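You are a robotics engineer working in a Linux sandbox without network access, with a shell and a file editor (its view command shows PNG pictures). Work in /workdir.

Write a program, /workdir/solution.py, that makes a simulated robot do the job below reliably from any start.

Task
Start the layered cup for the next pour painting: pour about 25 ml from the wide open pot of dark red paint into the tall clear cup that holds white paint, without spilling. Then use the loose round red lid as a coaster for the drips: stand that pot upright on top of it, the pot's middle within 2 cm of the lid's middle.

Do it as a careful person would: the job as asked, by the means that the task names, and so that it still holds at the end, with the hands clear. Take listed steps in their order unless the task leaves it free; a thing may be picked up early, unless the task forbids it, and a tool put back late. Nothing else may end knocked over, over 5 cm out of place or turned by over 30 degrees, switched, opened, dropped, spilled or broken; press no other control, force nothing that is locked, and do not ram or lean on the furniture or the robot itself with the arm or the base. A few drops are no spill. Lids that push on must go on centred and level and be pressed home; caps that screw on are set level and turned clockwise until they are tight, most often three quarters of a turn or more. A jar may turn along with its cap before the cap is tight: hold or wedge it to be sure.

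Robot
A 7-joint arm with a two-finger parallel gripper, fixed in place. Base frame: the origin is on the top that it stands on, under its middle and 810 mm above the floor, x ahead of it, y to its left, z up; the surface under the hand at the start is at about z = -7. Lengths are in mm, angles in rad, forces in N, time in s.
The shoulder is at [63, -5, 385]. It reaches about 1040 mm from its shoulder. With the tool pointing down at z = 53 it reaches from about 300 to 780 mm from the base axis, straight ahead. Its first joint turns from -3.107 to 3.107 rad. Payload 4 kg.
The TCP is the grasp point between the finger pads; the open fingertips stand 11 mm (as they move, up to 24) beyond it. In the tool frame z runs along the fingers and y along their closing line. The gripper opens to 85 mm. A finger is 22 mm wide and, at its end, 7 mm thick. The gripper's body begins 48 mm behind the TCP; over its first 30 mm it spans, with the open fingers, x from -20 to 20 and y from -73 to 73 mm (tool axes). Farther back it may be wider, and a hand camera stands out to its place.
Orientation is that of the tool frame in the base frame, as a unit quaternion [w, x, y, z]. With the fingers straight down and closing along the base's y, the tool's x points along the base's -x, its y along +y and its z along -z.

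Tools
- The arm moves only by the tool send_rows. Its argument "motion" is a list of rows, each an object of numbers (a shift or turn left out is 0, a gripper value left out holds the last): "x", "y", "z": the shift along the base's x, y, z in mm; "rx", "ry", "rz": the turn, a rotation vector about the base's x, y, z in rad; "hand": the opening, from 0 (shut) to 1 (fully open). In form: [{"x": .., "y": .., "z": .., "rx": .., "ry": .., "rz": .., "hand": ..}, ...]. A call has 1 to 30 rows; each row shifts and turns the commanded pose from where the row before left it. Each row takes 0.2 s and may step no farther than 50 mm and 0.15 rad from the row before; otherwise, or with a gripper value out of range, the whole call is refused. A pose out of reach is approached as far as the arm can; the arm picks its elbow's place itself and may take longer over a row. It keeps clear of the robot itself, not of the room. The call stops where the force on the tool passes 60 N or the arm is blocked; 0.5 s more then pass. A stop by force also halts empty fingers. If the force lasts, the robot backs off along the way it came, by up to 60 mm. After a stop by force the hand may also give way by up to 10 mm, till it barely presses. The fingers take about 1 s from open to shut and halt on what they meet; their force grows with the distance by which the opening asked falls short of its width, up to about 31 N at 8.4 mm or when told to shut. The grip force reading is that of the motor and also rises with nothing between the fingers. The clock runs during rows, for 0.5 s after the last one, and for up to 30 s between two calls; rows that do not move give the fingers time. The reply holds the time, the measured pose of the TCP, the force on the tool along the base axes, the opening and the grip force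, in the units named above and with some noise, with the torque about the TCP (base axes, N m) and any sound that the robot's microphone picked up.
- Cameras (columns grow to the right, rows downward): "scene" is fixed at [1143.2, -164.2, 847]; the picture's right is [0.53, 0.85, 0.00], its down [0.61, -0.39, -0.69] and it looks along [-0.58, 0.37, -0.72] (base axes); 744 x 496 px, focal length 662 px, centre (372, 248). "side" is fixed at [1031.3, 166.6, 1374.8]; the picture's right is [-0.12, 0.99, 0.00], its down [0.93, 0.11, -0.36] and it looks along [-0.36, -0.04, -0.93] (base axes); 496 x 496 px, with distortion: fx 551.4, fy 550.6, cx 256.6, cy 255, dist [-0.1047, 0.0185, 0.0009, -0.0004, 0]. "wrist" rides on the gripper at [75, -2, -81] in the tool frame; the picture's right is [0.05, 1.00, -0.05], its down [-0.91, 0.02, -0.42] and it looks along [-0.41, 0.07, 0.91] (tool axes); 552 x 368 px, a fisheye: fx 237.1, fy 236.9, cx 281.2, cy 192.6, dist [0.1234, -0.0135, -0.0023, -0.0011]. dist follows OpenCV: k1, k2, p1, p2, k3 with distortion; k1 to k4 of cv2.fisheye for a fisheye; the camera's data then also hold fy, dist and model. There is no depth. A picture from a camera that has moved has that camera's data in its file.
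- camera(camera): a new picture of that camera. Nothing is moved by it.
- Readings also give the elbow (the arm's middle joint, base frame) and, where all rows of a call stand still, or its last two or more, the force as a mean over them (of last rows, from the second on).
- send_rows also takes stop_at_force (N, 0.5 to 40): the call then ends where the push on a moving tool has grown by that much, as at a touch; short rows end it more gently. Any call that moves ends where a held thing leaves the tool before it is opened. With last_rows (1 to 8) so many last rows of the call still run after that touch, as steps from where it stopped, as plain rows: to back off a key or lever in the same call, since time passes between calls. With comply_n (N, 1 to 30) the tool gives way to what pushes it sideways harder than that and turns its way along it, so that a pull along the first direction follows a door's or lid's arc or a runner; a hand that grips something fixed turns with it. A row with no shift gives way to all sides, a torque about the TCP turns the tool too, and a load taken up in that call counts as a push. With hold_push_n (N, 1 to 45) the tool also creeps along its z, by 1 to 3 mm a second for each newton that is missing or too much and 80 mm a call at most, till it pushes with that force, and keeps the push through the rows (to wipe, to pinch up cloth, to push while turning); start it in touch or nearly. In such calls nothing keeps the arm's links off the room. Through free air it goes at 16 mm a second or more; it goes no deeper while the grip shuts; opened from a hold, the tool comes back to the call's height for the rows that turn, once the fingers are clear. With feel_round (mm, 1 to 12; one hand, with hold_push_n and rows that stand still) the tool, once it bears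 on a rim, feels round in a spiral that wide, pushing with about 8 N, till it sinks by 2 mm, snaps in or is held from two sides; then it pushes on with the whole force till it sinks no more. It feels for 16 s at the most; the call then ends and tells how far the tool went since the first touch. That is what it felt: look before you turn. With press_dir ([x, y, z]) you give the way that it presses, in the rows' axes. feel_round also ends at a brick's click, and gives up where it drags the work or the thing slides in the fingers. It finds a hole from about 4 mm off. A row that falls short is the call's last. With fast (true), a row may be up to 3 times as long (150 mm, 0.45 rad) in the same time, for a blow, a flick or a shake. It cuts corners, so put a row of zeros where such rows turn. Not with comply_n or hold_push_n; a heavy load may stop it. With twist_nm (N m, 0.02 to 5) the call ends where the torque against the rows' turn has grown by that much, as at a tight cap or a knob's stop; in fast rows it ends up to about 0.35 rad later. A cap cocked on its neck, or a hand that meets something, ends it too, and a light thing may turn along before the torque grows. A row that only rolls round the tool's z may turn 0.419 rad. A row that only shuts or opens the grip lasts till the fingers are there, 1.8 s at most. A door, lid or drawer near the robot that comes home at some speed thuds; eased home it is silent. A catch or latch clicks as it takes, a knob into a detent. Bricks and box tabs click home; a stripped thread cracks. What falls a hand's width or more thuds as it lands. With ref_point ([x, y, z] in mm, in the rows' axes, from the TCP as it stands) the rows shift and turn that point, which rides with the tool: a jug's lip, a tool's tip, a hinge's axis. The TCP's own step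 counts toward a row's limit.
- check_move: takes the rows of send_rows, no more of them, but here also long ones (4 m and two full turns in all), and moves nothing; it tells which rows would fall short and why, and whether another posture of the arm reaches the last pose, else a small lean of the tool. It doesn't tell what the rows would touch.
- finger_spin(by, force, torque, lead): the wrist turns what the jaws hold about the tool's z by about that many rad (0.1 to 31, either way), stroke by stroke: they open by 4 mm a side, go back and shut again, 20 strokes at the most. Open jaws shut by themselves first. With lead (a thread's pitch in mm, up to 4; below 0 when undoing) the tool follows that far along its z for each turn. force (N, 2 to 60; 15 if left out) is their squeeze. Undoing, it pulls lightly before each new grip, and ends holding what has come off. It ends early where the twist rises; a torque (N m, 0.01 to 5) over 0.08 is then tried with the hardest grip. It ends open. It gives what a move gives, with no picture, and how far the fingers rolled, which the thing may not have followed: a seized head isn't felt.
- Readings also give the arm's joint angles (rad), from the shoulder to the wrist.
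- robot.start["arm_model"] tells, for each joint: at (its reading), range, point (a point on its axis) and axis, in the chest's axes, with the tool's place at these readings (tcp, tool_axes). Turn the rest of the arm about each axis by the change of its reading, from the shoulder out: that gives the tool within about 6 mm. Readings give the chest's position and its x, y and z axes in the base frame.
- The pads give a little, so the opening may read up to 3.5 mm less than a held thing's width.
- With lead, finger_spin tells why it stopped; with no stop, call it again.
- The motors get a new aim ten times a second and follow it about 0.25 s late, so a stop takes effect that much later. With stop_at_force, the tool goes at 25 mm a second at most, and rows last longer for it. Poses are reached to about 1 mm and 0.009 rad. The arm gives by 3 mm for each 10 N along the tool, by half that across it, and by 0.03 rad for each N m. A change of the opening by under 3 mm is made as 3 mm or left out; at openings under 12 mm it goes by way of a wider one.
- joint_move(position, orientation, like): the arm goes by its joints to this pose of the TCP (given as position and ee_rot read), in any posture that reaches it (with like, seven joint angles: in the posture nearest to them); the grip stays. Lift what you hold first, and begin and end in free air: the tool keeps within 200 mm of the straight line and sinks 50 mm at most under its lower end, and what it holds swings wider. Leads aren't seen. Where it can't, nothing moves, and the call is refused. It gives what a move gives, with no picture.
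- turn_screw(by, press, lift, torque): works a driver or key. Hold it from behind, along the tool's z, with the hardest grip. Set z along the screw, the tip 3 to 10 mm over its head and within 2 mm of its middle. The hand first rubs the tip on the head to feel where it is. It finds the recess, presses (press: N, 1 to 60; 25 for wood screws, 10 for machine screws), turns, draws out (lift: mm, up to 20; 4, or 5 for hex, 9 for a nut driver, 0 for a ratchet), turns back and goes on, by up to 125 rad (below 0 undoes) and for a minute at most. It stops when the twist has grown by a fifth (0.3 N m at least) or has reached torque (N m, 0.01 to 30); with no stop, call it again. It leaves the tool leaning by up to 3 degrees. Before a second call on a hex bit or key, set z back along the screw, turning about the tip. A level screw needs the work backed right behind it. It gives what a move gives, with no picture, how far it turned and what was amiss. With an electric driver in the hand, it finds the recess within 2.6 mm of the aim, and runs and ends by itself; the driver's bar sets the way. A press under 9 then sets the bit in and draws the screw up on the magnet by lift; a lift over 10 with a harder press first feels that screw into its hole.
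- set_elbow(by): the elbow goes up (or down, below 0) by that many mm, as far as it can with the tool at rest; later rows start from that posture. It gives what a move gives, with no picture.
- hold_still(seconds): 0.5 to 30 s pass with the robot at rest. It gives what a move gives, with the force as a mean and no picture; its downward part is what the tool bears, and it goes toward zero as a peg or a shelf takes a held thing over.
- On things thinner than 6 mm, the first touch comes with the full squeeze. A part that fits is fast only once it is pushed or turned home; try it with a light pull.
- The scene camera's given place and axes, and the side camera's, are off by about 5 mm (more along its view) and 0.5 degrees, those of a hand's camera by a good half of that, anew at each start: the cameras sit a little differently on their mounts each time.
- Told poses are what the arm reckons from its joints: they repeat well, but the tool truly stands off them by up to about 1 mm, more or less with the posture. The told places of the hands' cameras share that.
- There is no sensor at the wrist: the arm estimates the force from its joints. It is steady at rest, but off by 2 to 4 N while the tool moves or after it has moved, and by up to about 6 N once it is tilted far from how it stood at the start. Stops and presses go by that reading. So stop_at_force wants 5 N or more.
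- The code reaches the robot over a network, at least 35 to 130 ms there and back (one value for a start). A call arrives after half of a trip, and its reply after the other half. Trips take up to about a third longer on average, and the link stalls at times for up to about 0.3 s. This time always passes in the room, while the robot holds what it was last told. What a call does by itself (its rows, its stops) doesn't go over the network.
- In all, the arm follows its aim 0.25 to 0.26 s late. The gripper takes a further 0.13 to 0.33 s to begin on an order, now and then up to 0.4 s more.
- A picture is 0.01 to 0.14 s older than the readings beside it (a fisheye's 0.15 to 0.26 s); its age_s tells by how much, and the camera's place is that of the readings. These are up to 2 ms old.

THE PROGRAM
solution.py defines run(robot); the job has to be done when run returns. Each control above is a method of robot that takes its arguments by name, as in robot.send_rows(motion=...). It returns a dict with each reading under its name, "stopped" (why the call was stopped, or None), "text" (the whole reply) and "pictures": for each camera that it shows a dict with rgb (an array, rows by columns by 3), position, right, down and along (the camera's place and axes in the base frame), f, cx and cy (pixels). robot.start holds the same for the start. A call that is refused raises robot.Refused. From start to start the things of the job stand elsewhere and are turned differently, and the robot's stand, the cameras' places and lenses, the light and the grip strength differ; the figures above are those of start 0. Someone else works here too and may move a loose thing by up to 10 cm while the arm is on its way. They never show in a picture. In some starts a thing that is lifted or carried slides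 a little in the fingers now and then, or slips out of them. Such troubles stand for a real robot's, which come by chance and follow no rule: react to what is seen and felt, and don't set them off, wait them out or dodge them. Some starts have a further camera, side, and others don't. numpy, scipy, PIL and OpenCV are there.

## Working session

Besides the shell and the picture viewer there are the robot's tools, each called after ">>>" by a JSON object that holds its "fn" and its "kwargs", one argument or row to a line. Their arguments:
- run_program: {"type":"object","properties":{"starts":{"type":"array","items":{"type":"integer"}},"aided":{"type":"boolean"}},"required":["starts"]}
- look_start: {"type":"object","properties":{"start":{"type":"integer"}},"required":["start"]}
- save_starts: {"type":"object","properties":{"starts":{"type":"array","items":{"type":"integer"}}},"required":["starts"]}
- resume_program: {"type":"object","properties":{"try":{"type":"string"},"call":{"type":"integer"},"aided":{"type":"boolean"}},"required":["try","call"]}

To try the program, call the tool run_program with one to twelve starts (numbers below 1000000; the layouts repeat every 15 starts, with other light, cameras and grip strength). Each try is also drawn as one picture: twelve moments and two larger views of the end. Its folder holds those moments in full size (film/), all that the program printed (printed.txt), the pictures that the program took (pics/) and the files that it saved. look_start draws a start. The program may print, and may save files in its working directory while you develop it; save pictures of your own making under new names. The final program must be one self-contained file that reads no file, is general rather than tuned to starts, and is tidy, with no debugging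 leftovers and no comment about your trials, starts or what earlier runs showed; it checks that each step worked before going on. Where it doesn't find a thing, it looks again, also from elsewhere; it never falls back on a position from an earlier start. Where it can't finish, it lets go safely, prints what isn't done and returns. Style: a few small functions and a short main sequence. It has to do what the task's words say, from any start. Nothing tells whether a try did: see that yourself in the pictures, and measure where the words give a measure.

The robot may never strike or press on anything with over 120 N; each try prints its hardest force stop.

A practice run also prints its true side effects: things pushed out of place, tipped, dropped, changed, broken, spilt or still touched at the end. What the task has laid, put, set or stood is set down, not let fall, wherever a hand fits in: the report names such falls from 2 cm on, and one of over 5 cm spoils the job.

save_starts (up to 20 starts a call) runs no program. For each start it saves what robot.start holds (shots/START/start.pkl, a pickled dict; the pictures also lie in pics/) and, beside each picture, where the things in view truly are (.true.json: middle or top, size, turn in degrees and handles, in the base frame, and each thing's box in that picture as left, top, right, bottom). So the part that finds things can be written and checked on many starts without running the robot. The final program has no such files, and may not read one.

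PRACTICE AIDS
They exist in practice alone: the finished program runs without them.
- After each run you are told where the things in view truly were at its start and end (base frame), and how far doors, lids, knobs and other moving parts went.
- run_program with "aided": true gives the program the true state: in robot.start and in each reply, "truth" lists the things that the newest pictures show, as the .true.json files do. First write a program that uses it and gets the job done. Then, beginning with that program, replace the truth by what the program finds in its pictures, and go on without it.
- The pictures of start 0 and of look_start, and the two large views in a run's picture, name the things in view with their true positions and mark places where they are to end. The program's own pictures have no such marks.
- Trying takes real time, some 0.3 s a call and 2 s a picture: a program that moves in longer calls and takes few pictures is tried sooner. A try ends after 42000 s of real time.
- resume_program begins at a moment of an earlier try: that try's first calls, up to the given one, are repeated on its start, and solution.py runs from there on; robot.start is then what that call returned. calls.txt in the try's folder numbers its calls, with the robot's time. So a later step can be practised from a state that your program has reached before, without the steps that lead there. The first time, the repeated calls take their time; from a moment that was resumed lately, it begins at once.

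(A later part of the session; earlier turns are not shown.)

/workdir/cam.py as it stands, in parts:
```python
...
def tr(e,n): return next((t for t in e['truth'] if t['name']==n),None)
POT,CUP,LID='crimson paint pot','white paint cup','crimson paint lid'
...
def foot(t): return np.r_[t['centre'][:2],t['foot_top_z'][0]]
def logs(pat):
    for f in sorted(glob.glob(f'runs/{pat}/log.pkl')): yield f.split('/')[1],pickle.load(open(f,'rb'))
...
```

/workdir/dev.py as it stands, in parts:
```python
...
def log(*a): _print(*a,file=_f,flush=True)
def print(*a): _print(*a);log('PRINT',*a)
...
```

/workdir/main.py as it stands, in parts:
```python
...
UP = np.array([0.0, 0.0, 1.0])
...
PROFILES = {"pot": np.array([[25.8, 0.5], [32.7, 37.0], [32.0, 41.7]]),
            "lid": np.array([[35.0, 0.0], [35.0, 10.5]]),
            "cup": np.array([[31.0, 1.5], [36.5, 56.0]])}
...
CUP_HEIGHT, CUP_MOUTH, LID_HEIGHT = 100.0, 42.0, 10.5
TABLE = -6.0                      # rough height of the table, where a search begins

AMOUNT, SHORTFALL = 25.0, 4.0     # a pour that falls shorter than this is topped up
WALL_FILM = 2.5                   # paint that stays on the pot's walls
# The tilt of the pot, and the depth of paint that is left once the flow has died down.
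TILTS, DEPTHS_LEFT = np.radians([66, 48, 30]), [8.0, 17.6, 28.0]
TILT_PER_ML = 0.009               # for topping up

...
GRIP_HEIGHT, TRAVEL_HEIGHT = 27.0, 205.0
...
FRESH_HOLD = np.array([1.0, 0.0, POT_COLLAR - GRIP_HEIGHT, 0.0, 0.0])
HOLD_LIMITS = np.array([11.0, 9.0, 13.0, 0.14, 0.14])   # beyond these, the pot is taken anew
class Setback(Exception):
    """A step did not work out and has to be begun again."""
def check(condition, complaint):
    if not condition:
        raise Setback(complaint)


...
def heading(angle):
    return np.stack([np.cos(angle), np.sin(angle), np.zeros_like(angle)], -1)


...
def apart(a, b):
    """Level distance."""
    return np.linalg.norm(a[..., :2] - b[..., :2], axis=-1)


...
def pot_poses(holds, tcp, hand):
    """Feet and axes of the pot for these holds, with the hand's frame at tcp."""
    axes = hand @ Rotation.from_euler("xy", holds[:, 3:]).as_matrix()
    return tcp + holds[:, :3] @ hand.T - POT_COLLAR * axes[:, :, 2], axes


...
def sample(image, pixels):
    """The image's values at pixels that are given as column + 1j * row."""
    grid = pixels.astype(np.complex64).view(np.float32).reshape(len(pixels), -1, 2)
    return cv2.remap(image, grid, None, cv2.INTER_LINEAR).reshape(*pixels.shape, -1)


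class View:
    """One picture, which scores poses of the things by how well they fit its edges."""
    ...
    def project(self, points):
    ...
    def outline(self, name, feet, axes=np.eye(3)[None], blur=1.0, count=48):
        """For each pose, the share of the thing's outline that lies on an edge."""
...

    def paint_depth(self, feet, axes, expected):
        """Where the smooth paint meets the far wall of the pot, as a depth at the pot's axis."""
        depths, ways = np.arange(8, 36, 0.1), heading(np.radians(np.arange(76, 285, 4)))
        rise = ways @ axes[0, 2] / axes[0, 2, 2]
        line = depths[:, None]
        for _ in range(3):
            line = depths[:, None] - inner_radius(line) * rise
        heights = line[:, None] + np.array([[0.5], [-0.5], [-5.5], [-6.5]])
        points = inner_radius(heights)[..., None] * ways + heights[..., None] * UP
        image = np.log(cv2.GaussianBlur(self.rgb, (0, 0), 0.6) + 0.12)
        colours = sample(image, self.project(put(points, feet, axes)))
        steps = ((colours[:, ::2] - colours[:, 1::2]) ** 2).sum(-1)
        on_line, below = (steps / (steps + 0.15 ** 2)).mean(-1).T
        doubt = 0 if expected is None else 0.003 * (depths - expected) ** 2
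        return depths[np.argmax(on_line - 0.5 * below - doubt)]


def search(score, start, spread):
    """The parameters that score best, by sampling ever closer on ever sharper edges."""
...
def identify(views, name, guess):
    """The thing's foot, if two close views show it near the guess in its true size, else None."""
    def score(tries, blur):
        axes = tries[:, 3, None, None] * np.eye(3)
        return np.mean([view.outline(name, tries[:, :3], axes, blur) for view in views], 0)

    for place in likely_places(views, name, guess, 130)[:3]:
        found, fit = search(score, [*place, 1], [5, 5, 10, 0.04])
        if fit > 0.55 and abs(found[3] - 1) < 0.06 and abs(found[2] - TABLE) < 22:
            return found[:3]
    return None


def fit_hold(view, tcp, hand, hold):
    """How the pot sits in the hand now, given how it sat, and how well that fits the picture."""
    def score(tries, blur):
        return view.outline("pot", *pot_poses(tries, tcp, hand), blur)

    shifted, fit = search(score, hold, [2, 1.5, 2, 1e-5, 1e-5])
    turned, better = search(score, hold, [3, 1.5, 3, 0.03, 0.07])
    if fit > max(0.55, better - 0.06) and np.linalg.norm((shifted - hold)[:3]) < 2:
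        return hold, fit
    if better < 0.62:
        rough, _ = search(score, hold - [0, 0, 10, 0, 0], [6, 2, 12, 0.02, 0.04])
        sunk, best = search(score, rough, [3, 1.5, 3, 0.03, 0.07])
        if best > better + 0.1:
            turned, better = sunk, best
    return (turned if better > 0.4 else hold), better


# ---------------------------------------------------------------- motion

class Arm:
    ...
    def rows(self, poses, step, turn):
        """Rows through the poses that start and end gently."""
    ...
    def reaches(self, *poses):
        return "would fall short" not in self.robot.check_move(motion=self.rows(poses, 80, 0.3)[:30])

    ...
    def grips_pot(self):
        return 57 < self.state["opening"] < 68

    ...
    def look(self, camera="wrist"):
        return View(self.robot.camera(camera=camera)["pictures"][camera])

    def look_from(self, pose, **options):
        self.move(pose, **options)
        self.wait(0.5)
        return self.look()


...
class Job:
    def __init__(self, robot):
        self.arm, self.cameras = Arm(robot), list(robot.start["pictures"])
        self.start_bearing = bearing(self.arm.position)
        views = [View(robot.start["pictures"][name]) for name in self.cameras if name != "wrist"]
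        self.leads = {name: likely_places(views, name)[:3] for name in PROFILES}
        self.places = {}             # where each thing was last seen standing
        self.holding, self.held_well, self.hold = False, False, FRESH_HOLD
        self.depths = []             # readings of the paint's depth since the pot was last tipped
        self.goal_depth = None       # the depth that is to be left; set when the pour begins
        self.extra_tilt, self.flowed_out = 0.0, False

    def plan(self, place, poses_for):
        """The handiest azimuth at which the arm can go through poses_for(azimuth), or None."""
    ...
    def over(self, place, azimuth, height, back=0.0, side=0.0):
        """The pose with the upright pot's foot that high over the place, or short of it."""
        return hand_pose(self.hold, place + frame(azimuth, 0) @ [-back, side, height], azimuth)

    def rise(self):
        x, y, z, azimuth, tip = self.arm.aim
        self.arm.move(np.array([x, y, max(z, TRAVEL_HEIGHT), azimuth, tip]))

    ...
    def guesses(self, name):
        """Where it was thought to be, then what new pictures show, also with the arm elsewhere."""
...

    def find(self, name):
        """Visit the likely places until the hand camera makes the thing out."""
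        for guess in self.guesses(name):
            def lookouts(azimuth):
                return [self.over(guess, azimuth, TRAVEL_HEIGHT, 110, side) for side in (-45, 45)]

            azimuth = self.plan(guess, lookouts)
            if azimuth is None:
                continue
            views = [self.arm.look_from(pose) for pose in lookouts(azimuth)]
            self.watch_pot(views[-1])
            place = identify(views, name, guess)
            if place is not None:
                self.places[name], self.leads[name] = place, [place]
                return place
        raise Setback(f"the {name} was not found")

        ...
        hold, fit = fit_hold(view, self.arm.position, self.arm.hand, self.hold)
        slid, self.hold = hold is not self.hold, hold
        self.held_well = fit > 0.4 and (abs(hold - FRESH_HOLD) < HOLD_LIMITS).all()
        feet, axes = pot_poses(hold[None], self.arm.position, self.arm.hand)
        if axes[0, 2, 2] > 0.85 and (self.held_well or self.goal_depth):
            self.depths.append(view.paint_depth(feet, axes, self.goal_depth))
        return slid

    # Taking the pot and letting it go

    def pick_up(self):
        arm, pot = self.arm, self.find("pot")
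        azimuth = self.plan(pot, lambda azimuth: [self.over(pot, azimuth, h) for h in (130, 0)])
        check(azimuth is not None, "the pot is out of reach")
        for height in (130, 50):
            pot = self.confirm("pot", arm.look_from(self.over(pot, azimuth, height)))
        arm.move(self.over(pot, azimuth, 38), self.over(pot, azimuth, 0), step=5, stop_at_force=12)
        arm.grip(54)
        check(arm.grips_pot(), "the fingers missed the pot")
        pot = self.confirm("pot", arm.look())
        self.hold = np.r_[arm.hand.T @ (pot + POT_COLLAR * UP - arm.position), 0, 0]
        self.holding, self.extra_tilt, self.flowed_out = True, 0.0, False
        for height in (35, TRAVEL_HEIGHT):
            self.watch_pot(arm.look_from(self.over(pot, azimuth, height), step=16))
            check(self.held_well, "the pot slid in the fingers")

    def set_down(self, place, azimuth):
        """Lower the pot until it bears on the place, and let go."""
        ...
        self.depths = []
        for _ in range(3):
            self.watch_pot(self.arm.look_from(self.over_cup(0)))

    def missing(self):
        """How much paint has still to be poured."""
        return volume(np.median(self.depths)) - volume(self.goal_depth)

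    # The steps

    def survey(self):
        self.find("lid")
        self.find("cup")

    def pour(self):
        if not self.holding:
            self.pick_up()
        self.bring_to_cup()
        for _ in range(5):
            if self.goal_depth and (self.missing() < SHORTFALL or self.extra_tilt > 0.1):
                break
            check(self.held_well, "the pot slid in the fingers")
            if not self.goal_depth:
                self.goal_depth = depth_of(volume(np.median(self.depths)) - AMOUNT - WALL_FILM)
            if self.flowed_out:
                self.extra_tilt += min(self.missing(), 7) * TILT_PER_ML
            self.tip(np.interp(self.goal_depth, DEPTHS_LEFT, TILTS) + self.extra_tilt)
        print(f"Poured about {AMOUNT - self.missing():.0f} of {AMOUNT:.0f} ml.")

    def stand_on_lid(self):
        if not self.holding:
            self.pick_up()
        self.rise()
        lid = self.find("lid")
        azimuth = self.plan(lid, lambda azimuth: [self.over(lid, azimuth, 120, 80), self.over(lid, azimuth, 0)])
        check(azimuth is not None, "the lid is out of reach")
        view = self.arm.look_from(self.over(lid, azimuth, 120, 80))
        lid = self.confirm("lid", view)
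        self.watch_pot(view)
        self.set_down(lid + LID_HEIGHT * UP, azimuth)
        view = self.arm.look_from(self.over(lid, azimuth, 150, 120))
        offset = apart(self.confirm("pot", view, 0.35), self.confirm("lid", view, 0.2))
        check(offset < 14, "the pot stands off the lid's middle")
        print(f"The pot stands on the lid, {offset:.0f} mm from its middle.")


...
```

```bash
cd /workdir && python - <<'E'
s=open('main.py').read()
def rep(a,b,end=None):
    global s
    if end: a=s[s.index(a):s.index(end)]
    assert s.count(a)==1,a
    s=s.replace(a,b)
rep('AMOUNT, SHORTFALL =','''AMOUNT, WALL_FILM = 25.0, 1.5     # what is to be poured, and what stays on the pot's walls
''','# The tilt of the pot')
rep('TILT_PER_ML = 0.009               # for topping up','TILT_PER_ML = 0.007               # for topping up with care')
rep('    def paint_depth','''    def redness(self, name, foot):
        """How red the top of the thing is, from 0 (grey) to 1."""
        spots = foot + PROFILES[name][-1, 1] * UP + 18 * heading(np.arange(12) * np.pi / 6)
        red, green, _ = np.median(sample(self.rgb, self.project(spots[None]))[0], axis=0)
        return (red - green) / (red + green + 1e-6)

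    def paint_depth''')
rep('''        if fit > 0.55 and abs(found[3] - 1) < 0.06 and abs(found[2] - TABLE) < 22:
''','''        right_size = abs(found[3] - 1) < 0.045 and abs(found[2] - TABLE) < 22
        right_colour = name == "cup" or max(view.redness(name, found[:3]) for view in views) > 0.12
        if fit > 0.6 and right_size and right_colour:
''')
rep('def fit_hold','''def fit_hold(view, tcp, hand, hold):
    """How the pot sits in the hand, how well that fits the picture, and whether it has slid."""
    def score(tries, blur):
        return view.outline("pot", *pot_poses(tries, tcp, hand), blur)

    shifted, plain_fit = search(score, hold, [2, 1.5, 2, 1e-5, 1e-5])
    seen, fit = search(score, hold, [3, 1.5, 3, 0.03, 0.07])
    if plain_fit > max(0.55, fit - 0.06) and np.linalg.norm(shifted - hold) < 2:
        return seen, fit, False
    if fit < 0.62:
        rough, _ = search(score, hold - [0, 0, 10, 0, 0], [6, 2, 12, 0.02, 0.04])
        sunk, sunk_fit = search(score, rough, [3, 1.5, 3, 0.03, 0.07])
        if sunk_fit > fit + 0.1:
            seen, fit = sunk, sunk_fit
    return (seen if fit > 0.4 else hold), fit, True


''','# ---------------------------------------------------------------- motion')
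rep('''        return "would fall short" not in self.robot.check_move(motion=self.rows(poses, 80, 0.3)[:30])''',
'''        rows = self.rows(poses, 80, 0.3)[:30]
        return "would fall short" not in self.robot.check_move(motion=rows)''')
rep('''        self.holding, self.held_well, self.hold = False, False, FRESH_HOLD
''','''        self.hold, self.holding, self.held_well, self.has_slid = FRESH_HOLD, False, False, False
''')
rep('    def find(self','''    def inspect(self, name, guess):
        """Look at a place from two sides; the thing's foot if it stands near there, else None."""
        def lookouts(azimuth):
            return [self.over(guess, azimuth, TRAVEL_HEIGHT, 110, side) for side in (-45, 45)]

        azimuth = self.plan(guess, lookouts)
        if azimuth is None:
            return None
        views = [self.arm.look_from(pose) for pose in lookouts(azimuth)]
        self.watch_pot(views[-1])
        return identify(views, name, guess)

    def find(self, name):
        """Visit the likely places until the hand camera has the thing in the middle of its view."""
        for guess in self.guesses(name):
            place = self.inspect(name, guess)
            if place is not None and apart(place, guess) > 45:
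                guess, place = place, self.inspect(name, place)
            if place is not None and apart(place, guess) <= 45:
                self.places[name], self.leads[name] = place, [place]
                return place
        raise Setback(f"the {name} was not found")

    def confirm(self, name, view, least=0.55):
        """Make sure that the thing is still in its place, and refine that place."""
        def score(feet, blur):
            level = abs(feet[:, 2] - self.places[name][2]) < 6
            return view.outline(name, feet, blur=blur) * level

        place, fit = search(score, self.places[name], [4, 4, 3])
        check(fit > least, f"the {name} is not where it was")
        self.places[name] = place
        return place

    def watch_pot(self, view):
        """Follow the held pot and its paint; True if the pot has just slid in the fingers."""
        if not self.holding:
            return False
        check(self.arm.grips_pot(), "the pot slipped out")
        seen, fit, slid = fit_hold(view, self.arm.position, self.arm.hand, self.hold)
        upright = abs(self.arm.aim[4] + seen[4]) < 0.55
        if slid:
            self.hold, self.has_slid = seen, True
        elif self.has_slid and upright:
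            self.hold = (self.hold + seen) / 2
        self.held_well = fit > 0.4 and (abs(self.hold - FRESH_HOLD) < HOLD_LIMITS).all()
        if upright and (self.goal_depth or not self.has_slid):
            self.read_depth(view)
        return slid

    def read_depth(self, view):
        feet, axes = pot_poses(self.hold[None], self.arm.position, self.arm.hand)
        self.depths.append(view.paint_depth(feet, axes, self.goal_depth))

''','    # Taking the pot')
rep('''        pot = self.confirm("pot", arm.look())
''','''        view = arm.look()
        pot = self.confirm("pot", view)
''')
rep('''        self.holding, self.extra_tilt, self.flowed_out = True, 0.0, False
''','''        self.holding, self.has_slid, self.extra_tilt, self.flowed_out = True, False, 0.0, False
        self.depths = []
        self.read_depth(view)
''')
rep('''    # The steps
''','''    def poured_enough(self):
        """A pour that ran its course is topped up only if the paint left is clearly too much."""
        if self.flowed_out:
            return self.missing() < 6.5 or self.extra_tilt > 0.1
        return self.goal_depth and self.held_well and self.missing() < 2

    # The steps
''')
rep('''            if self.goal_depth and (self.missing() < SHORTFALL or self.extra_tilt > 0.1):''','''            if self.poured_enough():''')
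rep('min(self.missing(), 7) * TILT','min(self.missing(), 10) * TILT')
rep('self.confirm("pot", view, 0.35), self.confirm("lid", view, 0.2)','self.confirm("pot", view, 0.45), self.confirm("lid", view, 0.42)')
open('main.py','w').write(s)
E
cat > t40.py <<'E'
from cam import logs,tr,foot,POT,LID
from main import *
import sys
for r,L in logs(sys.argv[1]):
    o=[]
    for e in L[4:6]+[L[-3]]:
        v=View(e['pic'])
        f,q=search(lambda feet,b:v.outline('pot',feet,blur=b),foot(tr(e,POT)),[4,4,3]);s=f-(10.5*UP if e is L[-3] else 0)
        g,q2=search(lambda feet,b:v.outline('lid',feet,blur=b)*(abs(feet[:,2]-s[2])<6),s,[4,4,3])
        o+=[q2,apart(f,g)]
    print(r,np.round(o,2))
E
python t40.py '014*'; for d in runs/014_*; do grep -E 'confirmed|found' $d/log.txt | tr -d '[]' | awk '{printf "%s:%s ",$2,$5}'; echo; done
```

```text
014_start17 [0.86 7.32 0.87 8.4  0.66 3.36]
014_start19 [0.86 8.62 0.86 8.91 0.63 1.92]
014_start20 [0.84 8.18 0.84 7.79 0.65 0.96]
014_start21 [0.85 6.12 0.85 7.69 0.61 5.84]
014_start22 [0.84 7.17 0.85 8.21 0.67 1.48]
014_start23 [0.84 6.98 0.85 7.82 0.62 1.45]
014_start25 [0.83 8.91 0.85 9.37 0.61 1.07]
014_start26 [0.84 7.33 0.83 8.56 0.57 1.  ]
014_start27 [0.86 8.43 0.86 8.13 0.6  0.6 ]
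014_start28 [0.84 7.53 0.84 9.2  0.67 2.87]
014_start29 [0.84 8.37 0.83 8.78 0.63 3.82]
014_start31 [0.85 8.01 0.85 8.77 0.58 0.03]
lid:-3.59 cup:-4.49 pot:-4.61 pot:-5.43 pot:-5.54 pot:-5.75 cup:-3.32 cup:-4.73 lid:-4.08 lid:-4. pot:2.93 lid:-7.46 
lid:-1.5 cup:-3.73 pot:-1.22 pot:-1.18 pot:-2.11 pot:-2.54 cup:-3.38 cup:-1.78 lid:-1.91 lid:-1.21 pot:7.23 lid:-3.36 
lid:5.62 cup:2.16 pot:5.2 pot:3.81 pot:4.26 pot:3.93 cup:4.61 cup:4.48 lid:4.52 lid:4.85 pot:14.45 lid:3.02 
lid:-5.73 cup:-7.69 pot:-6.29 pot:-6.7 pot:-6.58 pot:-6.62 cup:-4.29 cup:-6.06 lid:-5.17 lid:-5.91 pot:2.44 lid:-8.55 
lid:-1.82 cup:-3.23 pot:-3.43 pot:-3.5 pot:-3.61 pot:-3.13 cup:-0.86 cup:-3.04 lid:-2.79 lid:-2.39 pot:4.73 lid:-8.04 
lid:-9.09 cup:-9.83 pot:-9.34 pot:-9.11 pot:-9.32 pot:-9.09 cup:-13.68 cup:-9.99 lid:-8.67 lid:-8.85 pot:0.84 lid:-13.69 
lid:-6.82 cup:-7.61 pot:-5.49 pot:-7.84 pot:-8.01 pot:-7.92 cup:-5.72 cup:-6.44 lid:-5.33 lid:-6.65 pot:0.88 lid:-10.69 
lid:1.08 cup:-0.24 pot:0.72 pot:-0.4 pot:-0.14 pot:-0.17 cup:3.1 cup:0.57 lid:1.13 lid:1. pot:10.57 lid:-0.88 
lid:-1.72 cup:-3.93 pot:-2. pot:-3.31 pot:-3.35 pot:-3.79 cup:-1.8 cup:-3.82 lid:-1.64 lid:-1.41 pot:6.05 lid:-4.05 
lid:-5.08 cup:-5.17 pot:-4.51 pot:-4.67 pot:-5.58 pot:-5.62 cup:-6.88 cup:-5.54 lid:-3.38 lid:-4.15 pot:4.51 lid:-5.94 
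lid:-5.89 cup:-9.21 pot:-7.69 pot:-8.59 pot:-8.4 pot:-8.84 cup:-7.94 cup:-7.21 lid:-4.86 lid:-5.39 pot:1.75 lid:-5.49 
lid:-9.34 cup:-11.17 pot:-8.6 pot:-9.19 pot:-9.92 pot:-9.37 cup:-12.03 cup:-10.96 lid:-8.39 lid:-8.66 pot:-1.53 lid:-14.35 
```

```bash
cd /workdir && cat > ed.py <<'E'
class Ed:
    def __init__(s,f='main.py'): s.f=f;s.s=open(f).read()
    def __call__(s,a,b,end=None):
        if end: i=s.s.index(a);a=s.s[i:s.s.index(end,i)]
        assert s.s.count(a)==1,a
        s.s=s.s.replace(a,b);open(s.f,'w').write(s.s)
rep=Ed()
E
python - <<'E'
from ed import rep
rep('    def redness','''    def redness(self, middle, radius):
        """How red the spots of a level ring are, from 0 (grey) to 1."""
        spots = middle + radius * heading(np.arange(24) * np.pi / 12)
        red, green, _ = sample(self.rgb, self.project(spots[None]))[0].T
        return (red - green) / (red + green + 1e-6)

''','    def paint_depth')
rep('''        right_size =''','''        foot, size = found[:3], found[3]
        top = foot + PROFILES[name][-1, 1] * UP
        red = max(np.median(view.redness(top, 22)) for view in views) > 0.12
        if fit > 0.6 and abs(size - 1) < 0.045 and abs(foot[2] - TABLE) < 22:
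            if red or name == "cup":
                return foot
''','    return None\n\n\ndef fit_hold')
rep('''        def score(feet, blur):
            level''','''        place, fit = search(lambda feet, blur: view.outline(name, feet, blur=blur),
                            self.places[name], [4, 4, 3])
''','        check(fit > least')
rep('    def stand_on_lid','''    def stand_on_lid(self):
        def way(azimuth):
            return [self.over(lid, azimuth, 120, 80), self.over(lid, azimuth, 0)]

        if not self.holding:
            self.pick_up()
        self.rise()
        lid = self.find("lid")
        azimuth = self.plan(lid, way)
        check(azimuth is not None, "the lid is out of reach")
        view = self.arm.look_from(way(azimuth)[0])
        top = self.confirm("lid", view) + LID_HEIGHT * UP
        self.watch_pot(view)
        self.set_down(top, azimuth)
        view = self.arm.look_from(self.over(lid, azimuth, 150, 120))
        offset = apart(self.confirm("pot", view), top)
        check((view.redness(top, 30.5) > 0.1).mean() > 0.85, "the lid is not under the pot")
        check(offset < 14, "the pot stands off the lid's middle")
        print(f"The pot stands on the lid, {offset:.0f} mm from its middle.")


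''','def attempt')
rep('def confirm(self, name, view, least=0.55)','def confirm(self, name, view)')
rep('check(fit > least','check(fit > 0.55')
E
cat > t40.py <<'E'
from cam import logs,tr,foot,POT,LID
from main import *
import sys,re
for r,L in logs(sys.argv[1]):
    o=[]
    lid=np.array([float(x) for x in re.findall(r'confirmed lid \[(.*)\]',open(f'runs/{r}/log.txt').read())[0].split()])
    for e in L[4:6]+[L[-3]]:
        v=View(e['pic'])
        f,q=search(lambda feet,b:v.outline('pot',feet,blur=b),foot(tr(e,POT)),[4,4,3]);s=(lid if e is L[-3] else f)+10.5*UP
        R=v.redness(s,30.5);o+=[(R>.1).mean(),(R>.18).mean(),R.min()]
    print(r,np.round(o,2))
E
python t40.py '01[34]*'
```

```text
013_start15 [0.96 0.83 0.1  0.88 0.75 0.06 1.   1.   0.36]
013_start18 [ 0.75  0.67 -0.01  0.75  0.67  0.01  1.    1.    0.31]
013_start19 [0.83 0.75 0.05 0.92 0.75 0.06 1.   1.   0.31]
013_start24 [0.83 0.75 0.05 0.88 0.79 0.04 1.   1.   0.37]
014_start17 [ 0.79  0.71  0.04  0.75  0.67 -0.01  1.    1.    0.37]
014_start19 [0.75 0.67 0.01 0.79 0.67 0.02 1.   1.   0.34]
014_start20 [0.75 0.71 0.02 0.79 0.71 0.05 1.   1.   0.28]
014_start21 [1.   0.83 0.12 0.79 0.71 0.03 1.   1.   0.27]
014_start22 [0.92 0.75 0.07 0.75 0.71 0.06 1.   1.   0.31]
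014_start23 [0.83 0.75 0.05 0.75 0.71 0.03 1.   1.   0.34]
014_start25 [0.71 0.58 0.02 0.67 0.67 0.01 1.   1.   0.27]
014_start26 [1.   0.75 0.1  0.92 0.71 0.07 1.   1.   0.24]
014_start27 [0.75 0.71 0.03 0.79 0.71 0.04 1.   1.   0.23]
014_start28 [0.88 0.75 0.09 0.75 0.67 0.05 1.   1.   0.36]
014_start29 [0.75 0.71 0.02 0.71 0.67 0.02 1.   1.   0.32]
014_start31 [0.75 0.67 0.03 0.75 0.67 0.03 1.   1.   0.22]
```

```bash
cd /workdir && python - <<'E'
from ed import rep
rep('    def redness','''    def red_share(self, middle, radius):
        """The share of a level ring that looks red."""
        spots = middle + radius * heading(np.arange(24) * np.pi / 12)
        red, green, _ = sample(self.rgb, self.project(spots[None]))[0].T
        return np.mean(red > 1.32 * green)

''','    def paint_depth')
rep('max(np.median(view.redness(top, 22)) for view in views) > 0.12','any(view.red_share(top, 22) > 0.5 for view in views)')
rep('(view.redness(top, 30.5) > 0.1).mean() > 0.85','view.red_share(top, 30.5) > 0.85')
E
cat main.py dev.py > solution.py; cat > sumlog.sh <<'E'
for d in runs/$1; do echo "== $d"; grep -E 'SLID|TIP|cannot|Setback|Could|Trace|FAILED' $d/log.txt | grep -v 'as much as was asked' | cut -c1-200; done
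E
```

```text
(no output)
```

>>> {"fn": "run_program", "kwargs": {
  "starts": [3,10,16,0,9,5,6,2,30,32,33,34],
  "aided": true
}}

```text
start 3: the program ran to its end; ended at 108 s after 94 calls; force stops 0; side effects: none; picture: runs/017_start3/film.png
truly, at the start (base frame, mm): crimson paint pot middle [443.0, 419.0, 13.0], turned -4.0 degrees; white paint cup middle [401.0, 280.0, 41.0], turned 50.0 degrees; crimson paint lid middle [569.0, 528.0, -3.0], turned -117.0 degrees
truly, at the end (base frame, mm): crimson paint pot middle [566.0, 527.0, 23.0], turned 47.0 degrees; white paint cup middle [401.0, 280.0, 41.0], turned 50.0 degrees; crimson paint lid middle [569.0, 529.0, -3.0], turned -117.0 degrees; battery pack middle [726.0, 479.0, 24.0], turned -80.0 degrees; blower impeller middle [770.0, 479.0, 50.0], turned to -0.0 degrees (shut 0.0, open 360.0); mini blower middle [771.0, 448.0, 25.0], turned -80.0 degrees; blower switch middle [809.0, 481.0, 49.0], turned to 8.0 degrees (shut 8.0, open -8.0); thin white paint pot middle [487.0, 33.0, 17.0], turned -6.0 degrees; thin white paint lid middle [487.0, 33.0, -3.0], turned -6.0 degrees; wet painted panel middle [842.0, 220.0, 8.0], turned -89.0 degrees
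truly, parts that move: blower impeller turns from 0 (shut) to 360 (open) degrees: -0 at the start, -0 to -0 on the way, -0 at the end; blower switch turns from 8 (shut) to -8 (open) degrees: 8 at the start, 8 to 8 on the way, 8 at the end
Poured about 24 of 25 ml.
The pot stands on the lid, 2 mm from its middle.

start 10: the program ran to its end; ended at 105 s after 94 calls; force stops 0; side effects: none; picture: runs/017_start10/film.png
truly, at the start (base frame, mm): crimson paint pot middle [386.0, 278.0, 14.0], turned 35.0 degrees; white paint cup middle [484.0, 429.0, 43.0], turned -127.0 degrees; crimson paint lid middle [229.0, 260.0, -2.0], turned 32.0 degrees; battery pack middle [128.0, 378.0, 25.0], turned 99.0 degrees; blower impeller middle [84.0, 379.0, 51.0], turned to -0.0 degrees (shut 0.0, open 360.0); mini blower middle [84.0, 410.0, 26.0], turned 99.0 degrees; blower switch middle [45.0, 377.0, 50.0], turned to 8.0 degrees (shut 8.0, open -8.0)
truly, at the end (base frame, mm): crimson paint pot middle [231.0, 259.0, 25.0], turned 92.0 degrees; white paint cup middle [484.0, 429.0, 43.0], turned -127.0 degrees; crimson paint lid middle [229.0, 260.0, -2.0], turned 32.0 degrees; battery pack middle [128.0, 378.0, 25.0], turned 99.0 degrees; blower impeller middle [84.0, 379.0, 51.0], turned to -0.0 degrees (shut 0.0, open 360.0); mini blower middle [84.0, 410.0, 26.0], turned 99.0 degrees; blower switch middle [45.0, 377.0, 50.0], turned to 8.0 degrees (shut 8.0, open -8.0)
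truly, parts that move: blower impeller turns from 0 (shut) to 360 (open) degrees: -0 at the start, -0 to -0 on the way, -0 at the end; blower switch turns from 8 (shut) to -8 (open) degrees: 8 at the start, 8 to 8 on the way, 8 at the end
Poured about 27 of 25 ml.
The pot stands on the lid, 1 mm from its middle.

start 16: the program ran to its end; ended at 117 s after 95 calls; force stops 0; side effects: none; picture: runs/017_start16/film.png
truly, at the start (base frame, mm): crimson paint pot middle [447.0, -288.0, 15.0], turned -37.0 degrees; white paint cup middle [689.0, -480.0, 44.0], turned -62.0 degrees; crimson paint lid middle [279.0, -197.0, -1.0], turned 11.0 degrees; blower switch middle [345.0, 22.0, 51.0], turned to 8.0 degrees (shut 8.0, open -8.0); mini blower middle [360.0, -27.0, 28.0], turned -14.0 degrees; wet painted panel middle [491.0, 57.0, 11.0], turned -62.0 degrees; battery pack middle [313.0, -55.0, 26.0], turned -14.0 degrees
truly, at the end (base frame, mm): crimson paint pot middle [277.0, -200.0, 26.0], turned 103.0 degrees; white paint cup middle [689.0, -480.0, 44.0], turned -62.0 degrees; crimson paint lid middle [279.0, -197.0, -1.0], turned 11.0 degrees; battery pack middle [313.0, -55.0, 26.0], turned -14.0 degrees; blower impeller middle [331.0, -15.0, 52.0], turned to -0.0 degrees (shut 0.0, open 360.0); mini blower middle [360.0, -27.0, 28.0], turned -14.0 degrees; blower switch middle [345.0, 22.0, 51.0], turned to 8.0 degrees (shut 8.0, open -8.0)
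truly, parts that move: blower switch turns from 8 (shut) to -8 (open) degrees: 8 at the start, 8 to 8 on the way, 8 at the end; blower impeller turns from 0 (shut) to 360 (open) degrees: -0 at the start, -0 to -0 on the way, -0 at the end; kitchen scale tare button slides from 0 (shut) to 2 (open) mm: -0 at the start, -0 to -0 on the way, -0 at the end
Poured about 24 of 25 ml.
The pot stands on the lid, 3 mm from its middle.

start 0: the program ran to its end; ended at 114 s after 92 calls; force stops 0; side effects: none; picture: runs/017_start0/film.png
truly, at the start (base frame, mm): crimson paint pot middle [709.0, -25.0, 11.0], turned -7.0 degrees; white paint cup middle [903.0, 205.0, 40.0], turned 23.0 degrees; crimson paint lid middle [370.0, 92.0, -4.0], turned -20.0 degrees; blower switch middle [302.0, 314.0, 47.0], turned to 8.0 degrees (shut 8.0, open -8.0); battery pack middle [321.0, 232.0, 22.0], turned 21.0 degrees; mini blower middle [343.0, 283.0, 24.0], turned 21.0 degrees; wet painted panel middle [334.0, 463.0, 7.0], turned -29.0 degrees
truly, at the end (base frame, mm): crimson paint pot middle [369.0, 90.0, 22.0], turned 108.0 degrees; white paint cup middle [903.0, 205.0, 40.0], turned 23.0 degrees; crimson paint lid middle [370.0, 92.0, -4.0], turned -20.0 degrees; battery pack middle [321.0, 232.0, 22.0], turned 21.0 degrees; blower impeller middle [313.0, 275.0, 49.0], turned to -0.0 degrees (shut 0.0, open 360.0); mini blower middle [343.0, 283.0, 24.0], turned 21.0 degrees; blower switch middle [302.0, 314.0, 47.0], turned to 8.0 degrees (shut 8.0, open -8.0)
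truly, parts that move: blower switch turns from 8 (shut) to -8 (open) degrees: 8 at the start, 8 to 8 on the way, 8 at the end; blower impeller turns from 0 (shut) to 360 (open) degrees: -0 at the start, -0 to -0 on the way, -0 at the end; kitchen scale tare button slides from 0 (shut) to 2 (open) mm: -0 at the start, -0 to -0 on the way, -0 at the end
Poured about 25 of 25 ml.
The pot stands on the lid, 1 mm from its middle.

start 9: the program ran to its end; ended at 168 s after 133 calls; force stops 0; side effects: none; picture: runs/017_start9/film.png
truly, at the start (base frame, mm): crimson paint pot middle [486.0, 0.0, 18.0], turned -1.0 degrees; white paint cup middle [685.0, 26.0, 47.0], turned -91.0 degrees; crimson paint lid middle [358.0, 85.0, 2.0], turned 18.0 degrees
truly, at the end (base frame, mm): crimson paint pot middle [357.0, 85.0, 29.0], turned 69.0 degrees; white paint cup middle [685.0, 26.0, 47.0], turned -91.0 degrees; crimson paint lid middle [359.0, 86.0, 2.0], turned 17.0 degrees; battery pack middle [237.0, 268.0, 29.0], turned 22.0 degrees; blower impeller middle [229.0, 311.0, 55.0], turned to -0.0 degrees (shut 0.0, open 360.0); mini blower middle [259.0, 318.0, 30.0], turned 22.0 degrees; blower switch middle [218.0, 349.0, 54.0], turned to 8.0 degrees (shut 8.0, open -8.0)
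truly, parts that move: blower impeller turns from 0 (shut) to 360 (open) degrees: -0 at the start, -0 to -0 on the way, -0 at the end; blower switch turns from 8 (shut) to -8 (open) degrees: 8 at the start, 8 to 8 on the way, 8 at the end
Setback: the pot slid in the fingers
Poured about 27 of 25 ml.
The pot stands on the lid, 3 mm from its middle.

start 5: the program ran to its end; ended at 115 s after 95 calls; force stops 0; side effects: none; picture: runs/017_start5/film.png
truly, at the start (base frame, mm): crimson paint pot middle [618.0, 12.0, 19.0], turned 50.0 degrees; white paint cup middle [334.0, 75.0, 48.0], turned -50.0 degrees; crimson paint lid middle [854.0, -54.0, 4.0], turned -135.0 degrees
truly, at the end (base frame, mm): crimson paint pot middle [853.0, -56.0, 30.0], turned 47.0 degrees; white paint cup middle [334.0, 75.0, 48.0], turned -50.0 degrees; crimson paint lid middle [854.0, -54.0, 4.0], turned -135.0 degrees; battery pack middle [873.0, -215.0, 30.0], turned -86.0 degrees; blower impeller middle [917.0, -220.0, 57.0], turned to -0.0 degrees (shut 0.0, open 360.0); mini blower middle [915.0, -251.0, 32.0], turned -86.0 degrees; blower switch middle [956.0, -222.0, 55.0], turned to 8.0 degrees (shut 8.0, open -8.0); wet painted panel middle [881.0, -395.0, 15.0], turned 167.0 degrees; thin white paint pot middle [443.0, -330.0, 24.0], turned -53.0 degrees; thin white paint lid middle [443.0, -330.0, 4.0], turned -53.0 degrees
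truly, parts that move: blower impeller turns from 0 (shut) to 360 (open) degrees: -0 at the start, -0 to -0 on the way, -0 at the end; blower switch turns from 8 (shut) to -8 (open) degrees: 8 at the start, 8 to 8 on the way, 8 at the end
Poured about 27 of 25 ml.
The pot stands on the lid, 2 mm from its middle.

start 6: the program ran to its end; ended at 137 s after 108 calls; force stops 0; side effects: none; picture: runs/017_start6/film.png
truly, at the start (base frame, mm): crimson paint pot middle [693.0, -100.0, 14.0], turned 75.0 degrees; white paint cup middle [818.0, -96.0, 43.0], turned 0.0 degrees; crimson paint lid middle [385.0, 42.0, -2.0], turned -58.0 degrees
truly, at the end (base frame, mm): crimson paint pot middle [384.0, 41.0, 25.0], turned -168.0 degrees; white paint cup middle [818.0, -96.0, 43.0], turned 0.0 degrees; crimson paint lid middle [386.0, 43.0, -2.0], turned -58.0 degrees; battery pack middle [365.0, 229.0, 25.0], turned 42.0 degrees; blower impeller middle [342.0, 267.0, 51.0], turned to -0.0 degrees (shut 0.0, open 360.0); mini blower middle [367.0, 284.0, 26.0], turned 42.0 degrees; blower switch middle [319.0, 299.0, 50.0], turned to 8.0 degrees (shut 8.0, open -8.0)
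truly, parts that move: blower impeller turns from 0 (shut) to 360 (open) degrees: -0 at the start, -0 to -0 on the way, -0 at the end; blower switch turns from 8 (shut) to -8 (open) degrees: 8 at the start, 8 to 8 on the way, 8 at the end; kitchen scale tare button slides from 0 (shut) to 2 (open) mm: -0 at the start, -0 to -0 on the way, -0 at the end
Poured about 24 of 25 ml.
The pot stands on the lid, 2 mm from its middle.

start 2: the program ran to its end; ended at 183 s after 142 calls; force stops 0; side effects: none; picture: runs/017_start2/film.png
truly, at the start (base frame, mm): crimson paint pot middle [431.0, -91.0, 17.0], turned -100.0 degrees; white paint cup middle [673.0, -67.0, 46.0], turned -99.0 degrees; crimson paint lid middle [361.0, -7.0, 1.0], turned -42.0 degrees
truly, at the end (base frame, mm): crimson paint pot middle [359.0, -5.0, 28.0], turned -52.0 degrees; white paint cup middle [673.0, -67.0, 46.0], turned -99.0 degrees; crimson paint lid middle [361.0, -8.0, 1.0], turned -42.0 degrees; battery pack middle [412.0, 142.0, 28.0], turned 69.0 degrees; blower impeller middle [374.0, 164.0, 54.0], turned to -0.0 degrees (shut 0.0, open 360.0); mini blower middle [389.0, 192.0, 29.0], turned 69.0 degrees; blower switch middle [339.0, 182.0, 53.0], turned to 8.0 degrees (shut 8.0, open -8.0)
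truly, parts that move: blower impeller turns from 0 (shut) to 360 (open) degrees: -0 at the start, -0 to -0 on the way, -0 at the end; blower switch turns from 8 (shut) to -8 (open) degrees: 8 at the start, 8 to 8 on the way, 8 at the end
Setback: the pot slid in the fingers
Setback: the pot slid in the fingers
Poured about 26 of 25 ml.
The pot stands on the lid, 4 mm from its middle.

start 30: the program ran to its end; ended at 116 s after 95 calls; force stops 0; side effects: none; picture: runs/017_start30/film.png
truly, at the start (base frame, mm): crimson paint pot middle [709.0, -25.0, 11.0], turned -7.0 degrees; white paint cup middle [903.0, 205.0, 40.0], turned 23.0 degrees; crimson paint lid middle [370.0, 92.0, -4.0], turned -20.0 degrees
truly, at the end (base frame, mm): crimson paint pot middle [370.0, 91.0, 22.0], turned 117.0 degrees; white paint cup middle [903.0, 205.0, 40.0], turned 23.0 degrees; crimson paint lid middle [368.0, 93.0, -4.0], turned -20.0 degrees; battery pack middle [321.0, 232.0, 22.0], turned 21.0 degrees; blower impeller middle [313.0, 275.0, 49.0], turned to -0.0 degrees (shut 0.0, open 360.0); mini blower middle [343.0, 283.0, 24.0], turned 21.0 degrees; blower switch middle [302.0, 314.0, 47.0], turned to 8.0 degrees (shut 8.0, open -8.0)
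truly, parts that move: blower impeller turns from 0 (shut) to 360 (open) degrees: -0 at the start, -0 to -0 on the way, -0 at the end; blower switch turns from 8 (shut) to -8 (open) degrees: 8 at the start, 8 to 8 on the way, 8 at the end; kitchen scale tare button slides from 0 (shut) to 2 (open) mm: -0 at the start, -0 to -0 on the way, -0 at the end
Poured about 24 of 25 ml.
The pot stands on the lid, 1 mm from its middle.

start 32: the program ran to its end; ended at 117 s after 92 calls; force stops 0; side effects: none; picture: runs/017_start32/film.png
truly, at the start (base frame, mm): crimson paint pot middle [431.0, -91.0, 17.0], turned -100.0 degrees; white paint cup middle [673.0, -67.0, 46.0], turned -99.0 degrees; crimson paint lid middle [361.0, -7.0, 1.0], turned -42.0 degrees; blower impeller middle [374.0, 164.0, 54.0], turned to -0.0 degrees (shut 0.0, open 360.0); blower switch middle [339.0, 182.0, 53.0], turned to 8.0 degrees (shut 8.0, open -8.0); battery pack middle [412.0, 142.0, 28.0], turned 69.0 degrees; mini blower middle [389.0, 192.0, 29.0], turned 69.0 degrees; wet painted panel middle [411.0, 397.0, 13.0], turned 35.0 degrees
truly, at the end (base frame, mm): crimson paint pot middle [363.0, -2.0, 28.0], turned -36.0 degrees; white paint cup middle [673.0, -67.0, 46.0], turned -99.0 degrees; crimson paint lid middle [360.0, -6.0, 1.0], turned -42.0 degrees; battery pack middle [412.0, 142.0, 28.0], turned 69.0 degrees; blower impeller middle [374.0, 164.0, 54.0], turned to -0.0 degrees (shut 0.0, open 360.0); mini blower middle [389.0, 192.0, 29.0], turned 69.0 degrees; blower switch middle [339.0, 182.0, 53.0], turned to 8.0 degrees (shut 8.0, open -8.0)
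truly, parts that move: blower impeller turns from 0 (shut) to 360 (open) degrees: -0 at the start, -0 to -0 on the way, -0 at the end; blower switch turns from 8 (shut) to -8 (open) degrees: 8 at the start, 8 to 8 on the way, 8 at the end
Poured about 19 of 25 ml.
The pot stands on the lid, 6 mm from its middle.

start 33: the program ran to its end; ended at 108 s after 94 calls; force stops 0; side effects: none; picture: runs/017_start33/film.png
truly, at the start (base frame, mm): crimson paint pot middle [443.0, 419.0, 13.0], turned -4.0 degrees; white paint cup middle [401.0, 280.0, 41.0], turned 50.0 degrees; crimson paint lid middle [569.0, 528.0, -3.0], turned -117.0 degrees; magenta paint pot middle [543.0, -3.0, 17.0], turned 158.0 degrees; thin white paint pot middle [487.0, 33.0, 17.0], turned -6.0 degrees; gold paint pot middle [592.0, -65.0, 18.0], turned 144.0 degrees; magenta paint lid middle [543.0, -3.0, -3.0], turned 158.0 degrees; thin white paint lid middle [487.0, 33.0, -3.0], turned -6.0 degrees; mixing cup middle [506.0, -129.0, 34.0], turned -105.0 degrees; bottle cap middle [848.0, -82.0, 169.0], turned -152.0 degrees; gold paint lid middle [592.0, -65.0, -3.0], turned 144.0 degrees; mixing cup middle [402.0, -113.0, 34.0], turned -82.0 degrees; purple paint pot middle [645.0, -111.0, 18.0], turned 144.0 degrees; purple paint lid middle [645.0, -111.0, -3.0], turned 144.0 degrees; stir stick middle [441.0, -233.0, 71.0], turned -150.0 degrees; stir stick middle [397.0, -259.0, 71.0], turned -150.0 degrees
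truly, at the end (base frame, mm): crimson paint pot middle [569.0, 530.0, 23.0], turned -109.0 degrees; white paint cup middle [401.0, 280.0, 41.0], turned 50.0 degrees; crimson paint lid middle [569.0, 528.0, -3.0], turned -117.0 degrees; battery pack middle [726.0, 479.0, 24.0], turned -80.0 degrees; blower impeller middle [770.0, 479.0, 50.0], turned to -0.0 degrees (shut 0.0, open 360.0); mini blower middle [771.0, 448.0, 25.0], turned -80.0 degrees; blower switch middle [809.0, 481.0, 49.0], turned to 8.0 degrees (shut 8.0, open -8.0); thin white paint pot middle [487.0, 33.0, 17.0], turned -6.0 degrees; thin white paint lid middle [487.0, 33.0, -3.0], turned -6.0 degrees
truly, parts that move: blower impeller turns from 0 (shut) to 360 (open) degrees: -0 at the start, -0 to -0 on the way, -0 at the end; blower switch turns from 8 (shut) to -8 (open) degrees: 8 at the start, 8 to 8 on the way, 8 at the end
Poured about 27 of 25 ml.
The pot stands on the lid, 3 mm from its middle.

start 34: the program ran to its end; ended at 115 s after 94 calls; force stops 0; side effects: none; picture: runs/017_start34/film.png
truly, at the start (base frame, mm): crimson paint pot middle [385.0, 308.0, 19.0], turned -13.0 degrees; white paint cup middle [181.0, 207.0, 47.0], turned -135.0 degrees; crimson paint lid middle [627.0, 486.0, 3.0], turned 172.0 degrees
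truly, at the end (base frame, mm): crimson paint pot middle [625.0, 485.0, 29.0], turned -62.0 degrees; white paint cup middle [181.0, 207.0, 47.0], turned -135.0 degrees; crimson paint lid middle [627.0, 486.0, 3.0], turned 172.0 degrees; battery pack middle [732.0, 382.0, 30.0], turned -107.0 degrees; blower impeller middle [771.0, 362.0, 56.0], turned to -0.0 degrees (shut 0.0, open 360.0); mini blower middle [758.0, 334.0, 31.0], turned -107.0 degrees; blower switch middle [807.0, 346.0, 55.0], turned to 8.0 degrees (shut 8.0, open -8.0); wet painted panel middle [881.0, 207.0, 14.0], turned -153.0 degrees; thin white paint pot middle [510.0, 6.0, 23.0], turned -10.0 degrees; thin white paint lid middle [511.0, 7.0, 3.0], turned -15.0 degrees
truly, parts that move: blower impeller turns from 0 (shut) to 360 (open) degrees: -0 at the start, -0 to -0 on the way, -0 at the end; blower switch turns from 8 (shut) to -8 (open) degrees: 8 at the start, 8 to 8 on the way, 8 at the end; kitchen scale tare button slides from 0 (shut) to 2 (open) mm: -0 at the start, -0 to -0 on the way, -0 at the end
Poured about 23 of 25 ml.
The pot stands on the lid, 1 mm from its middle.
```

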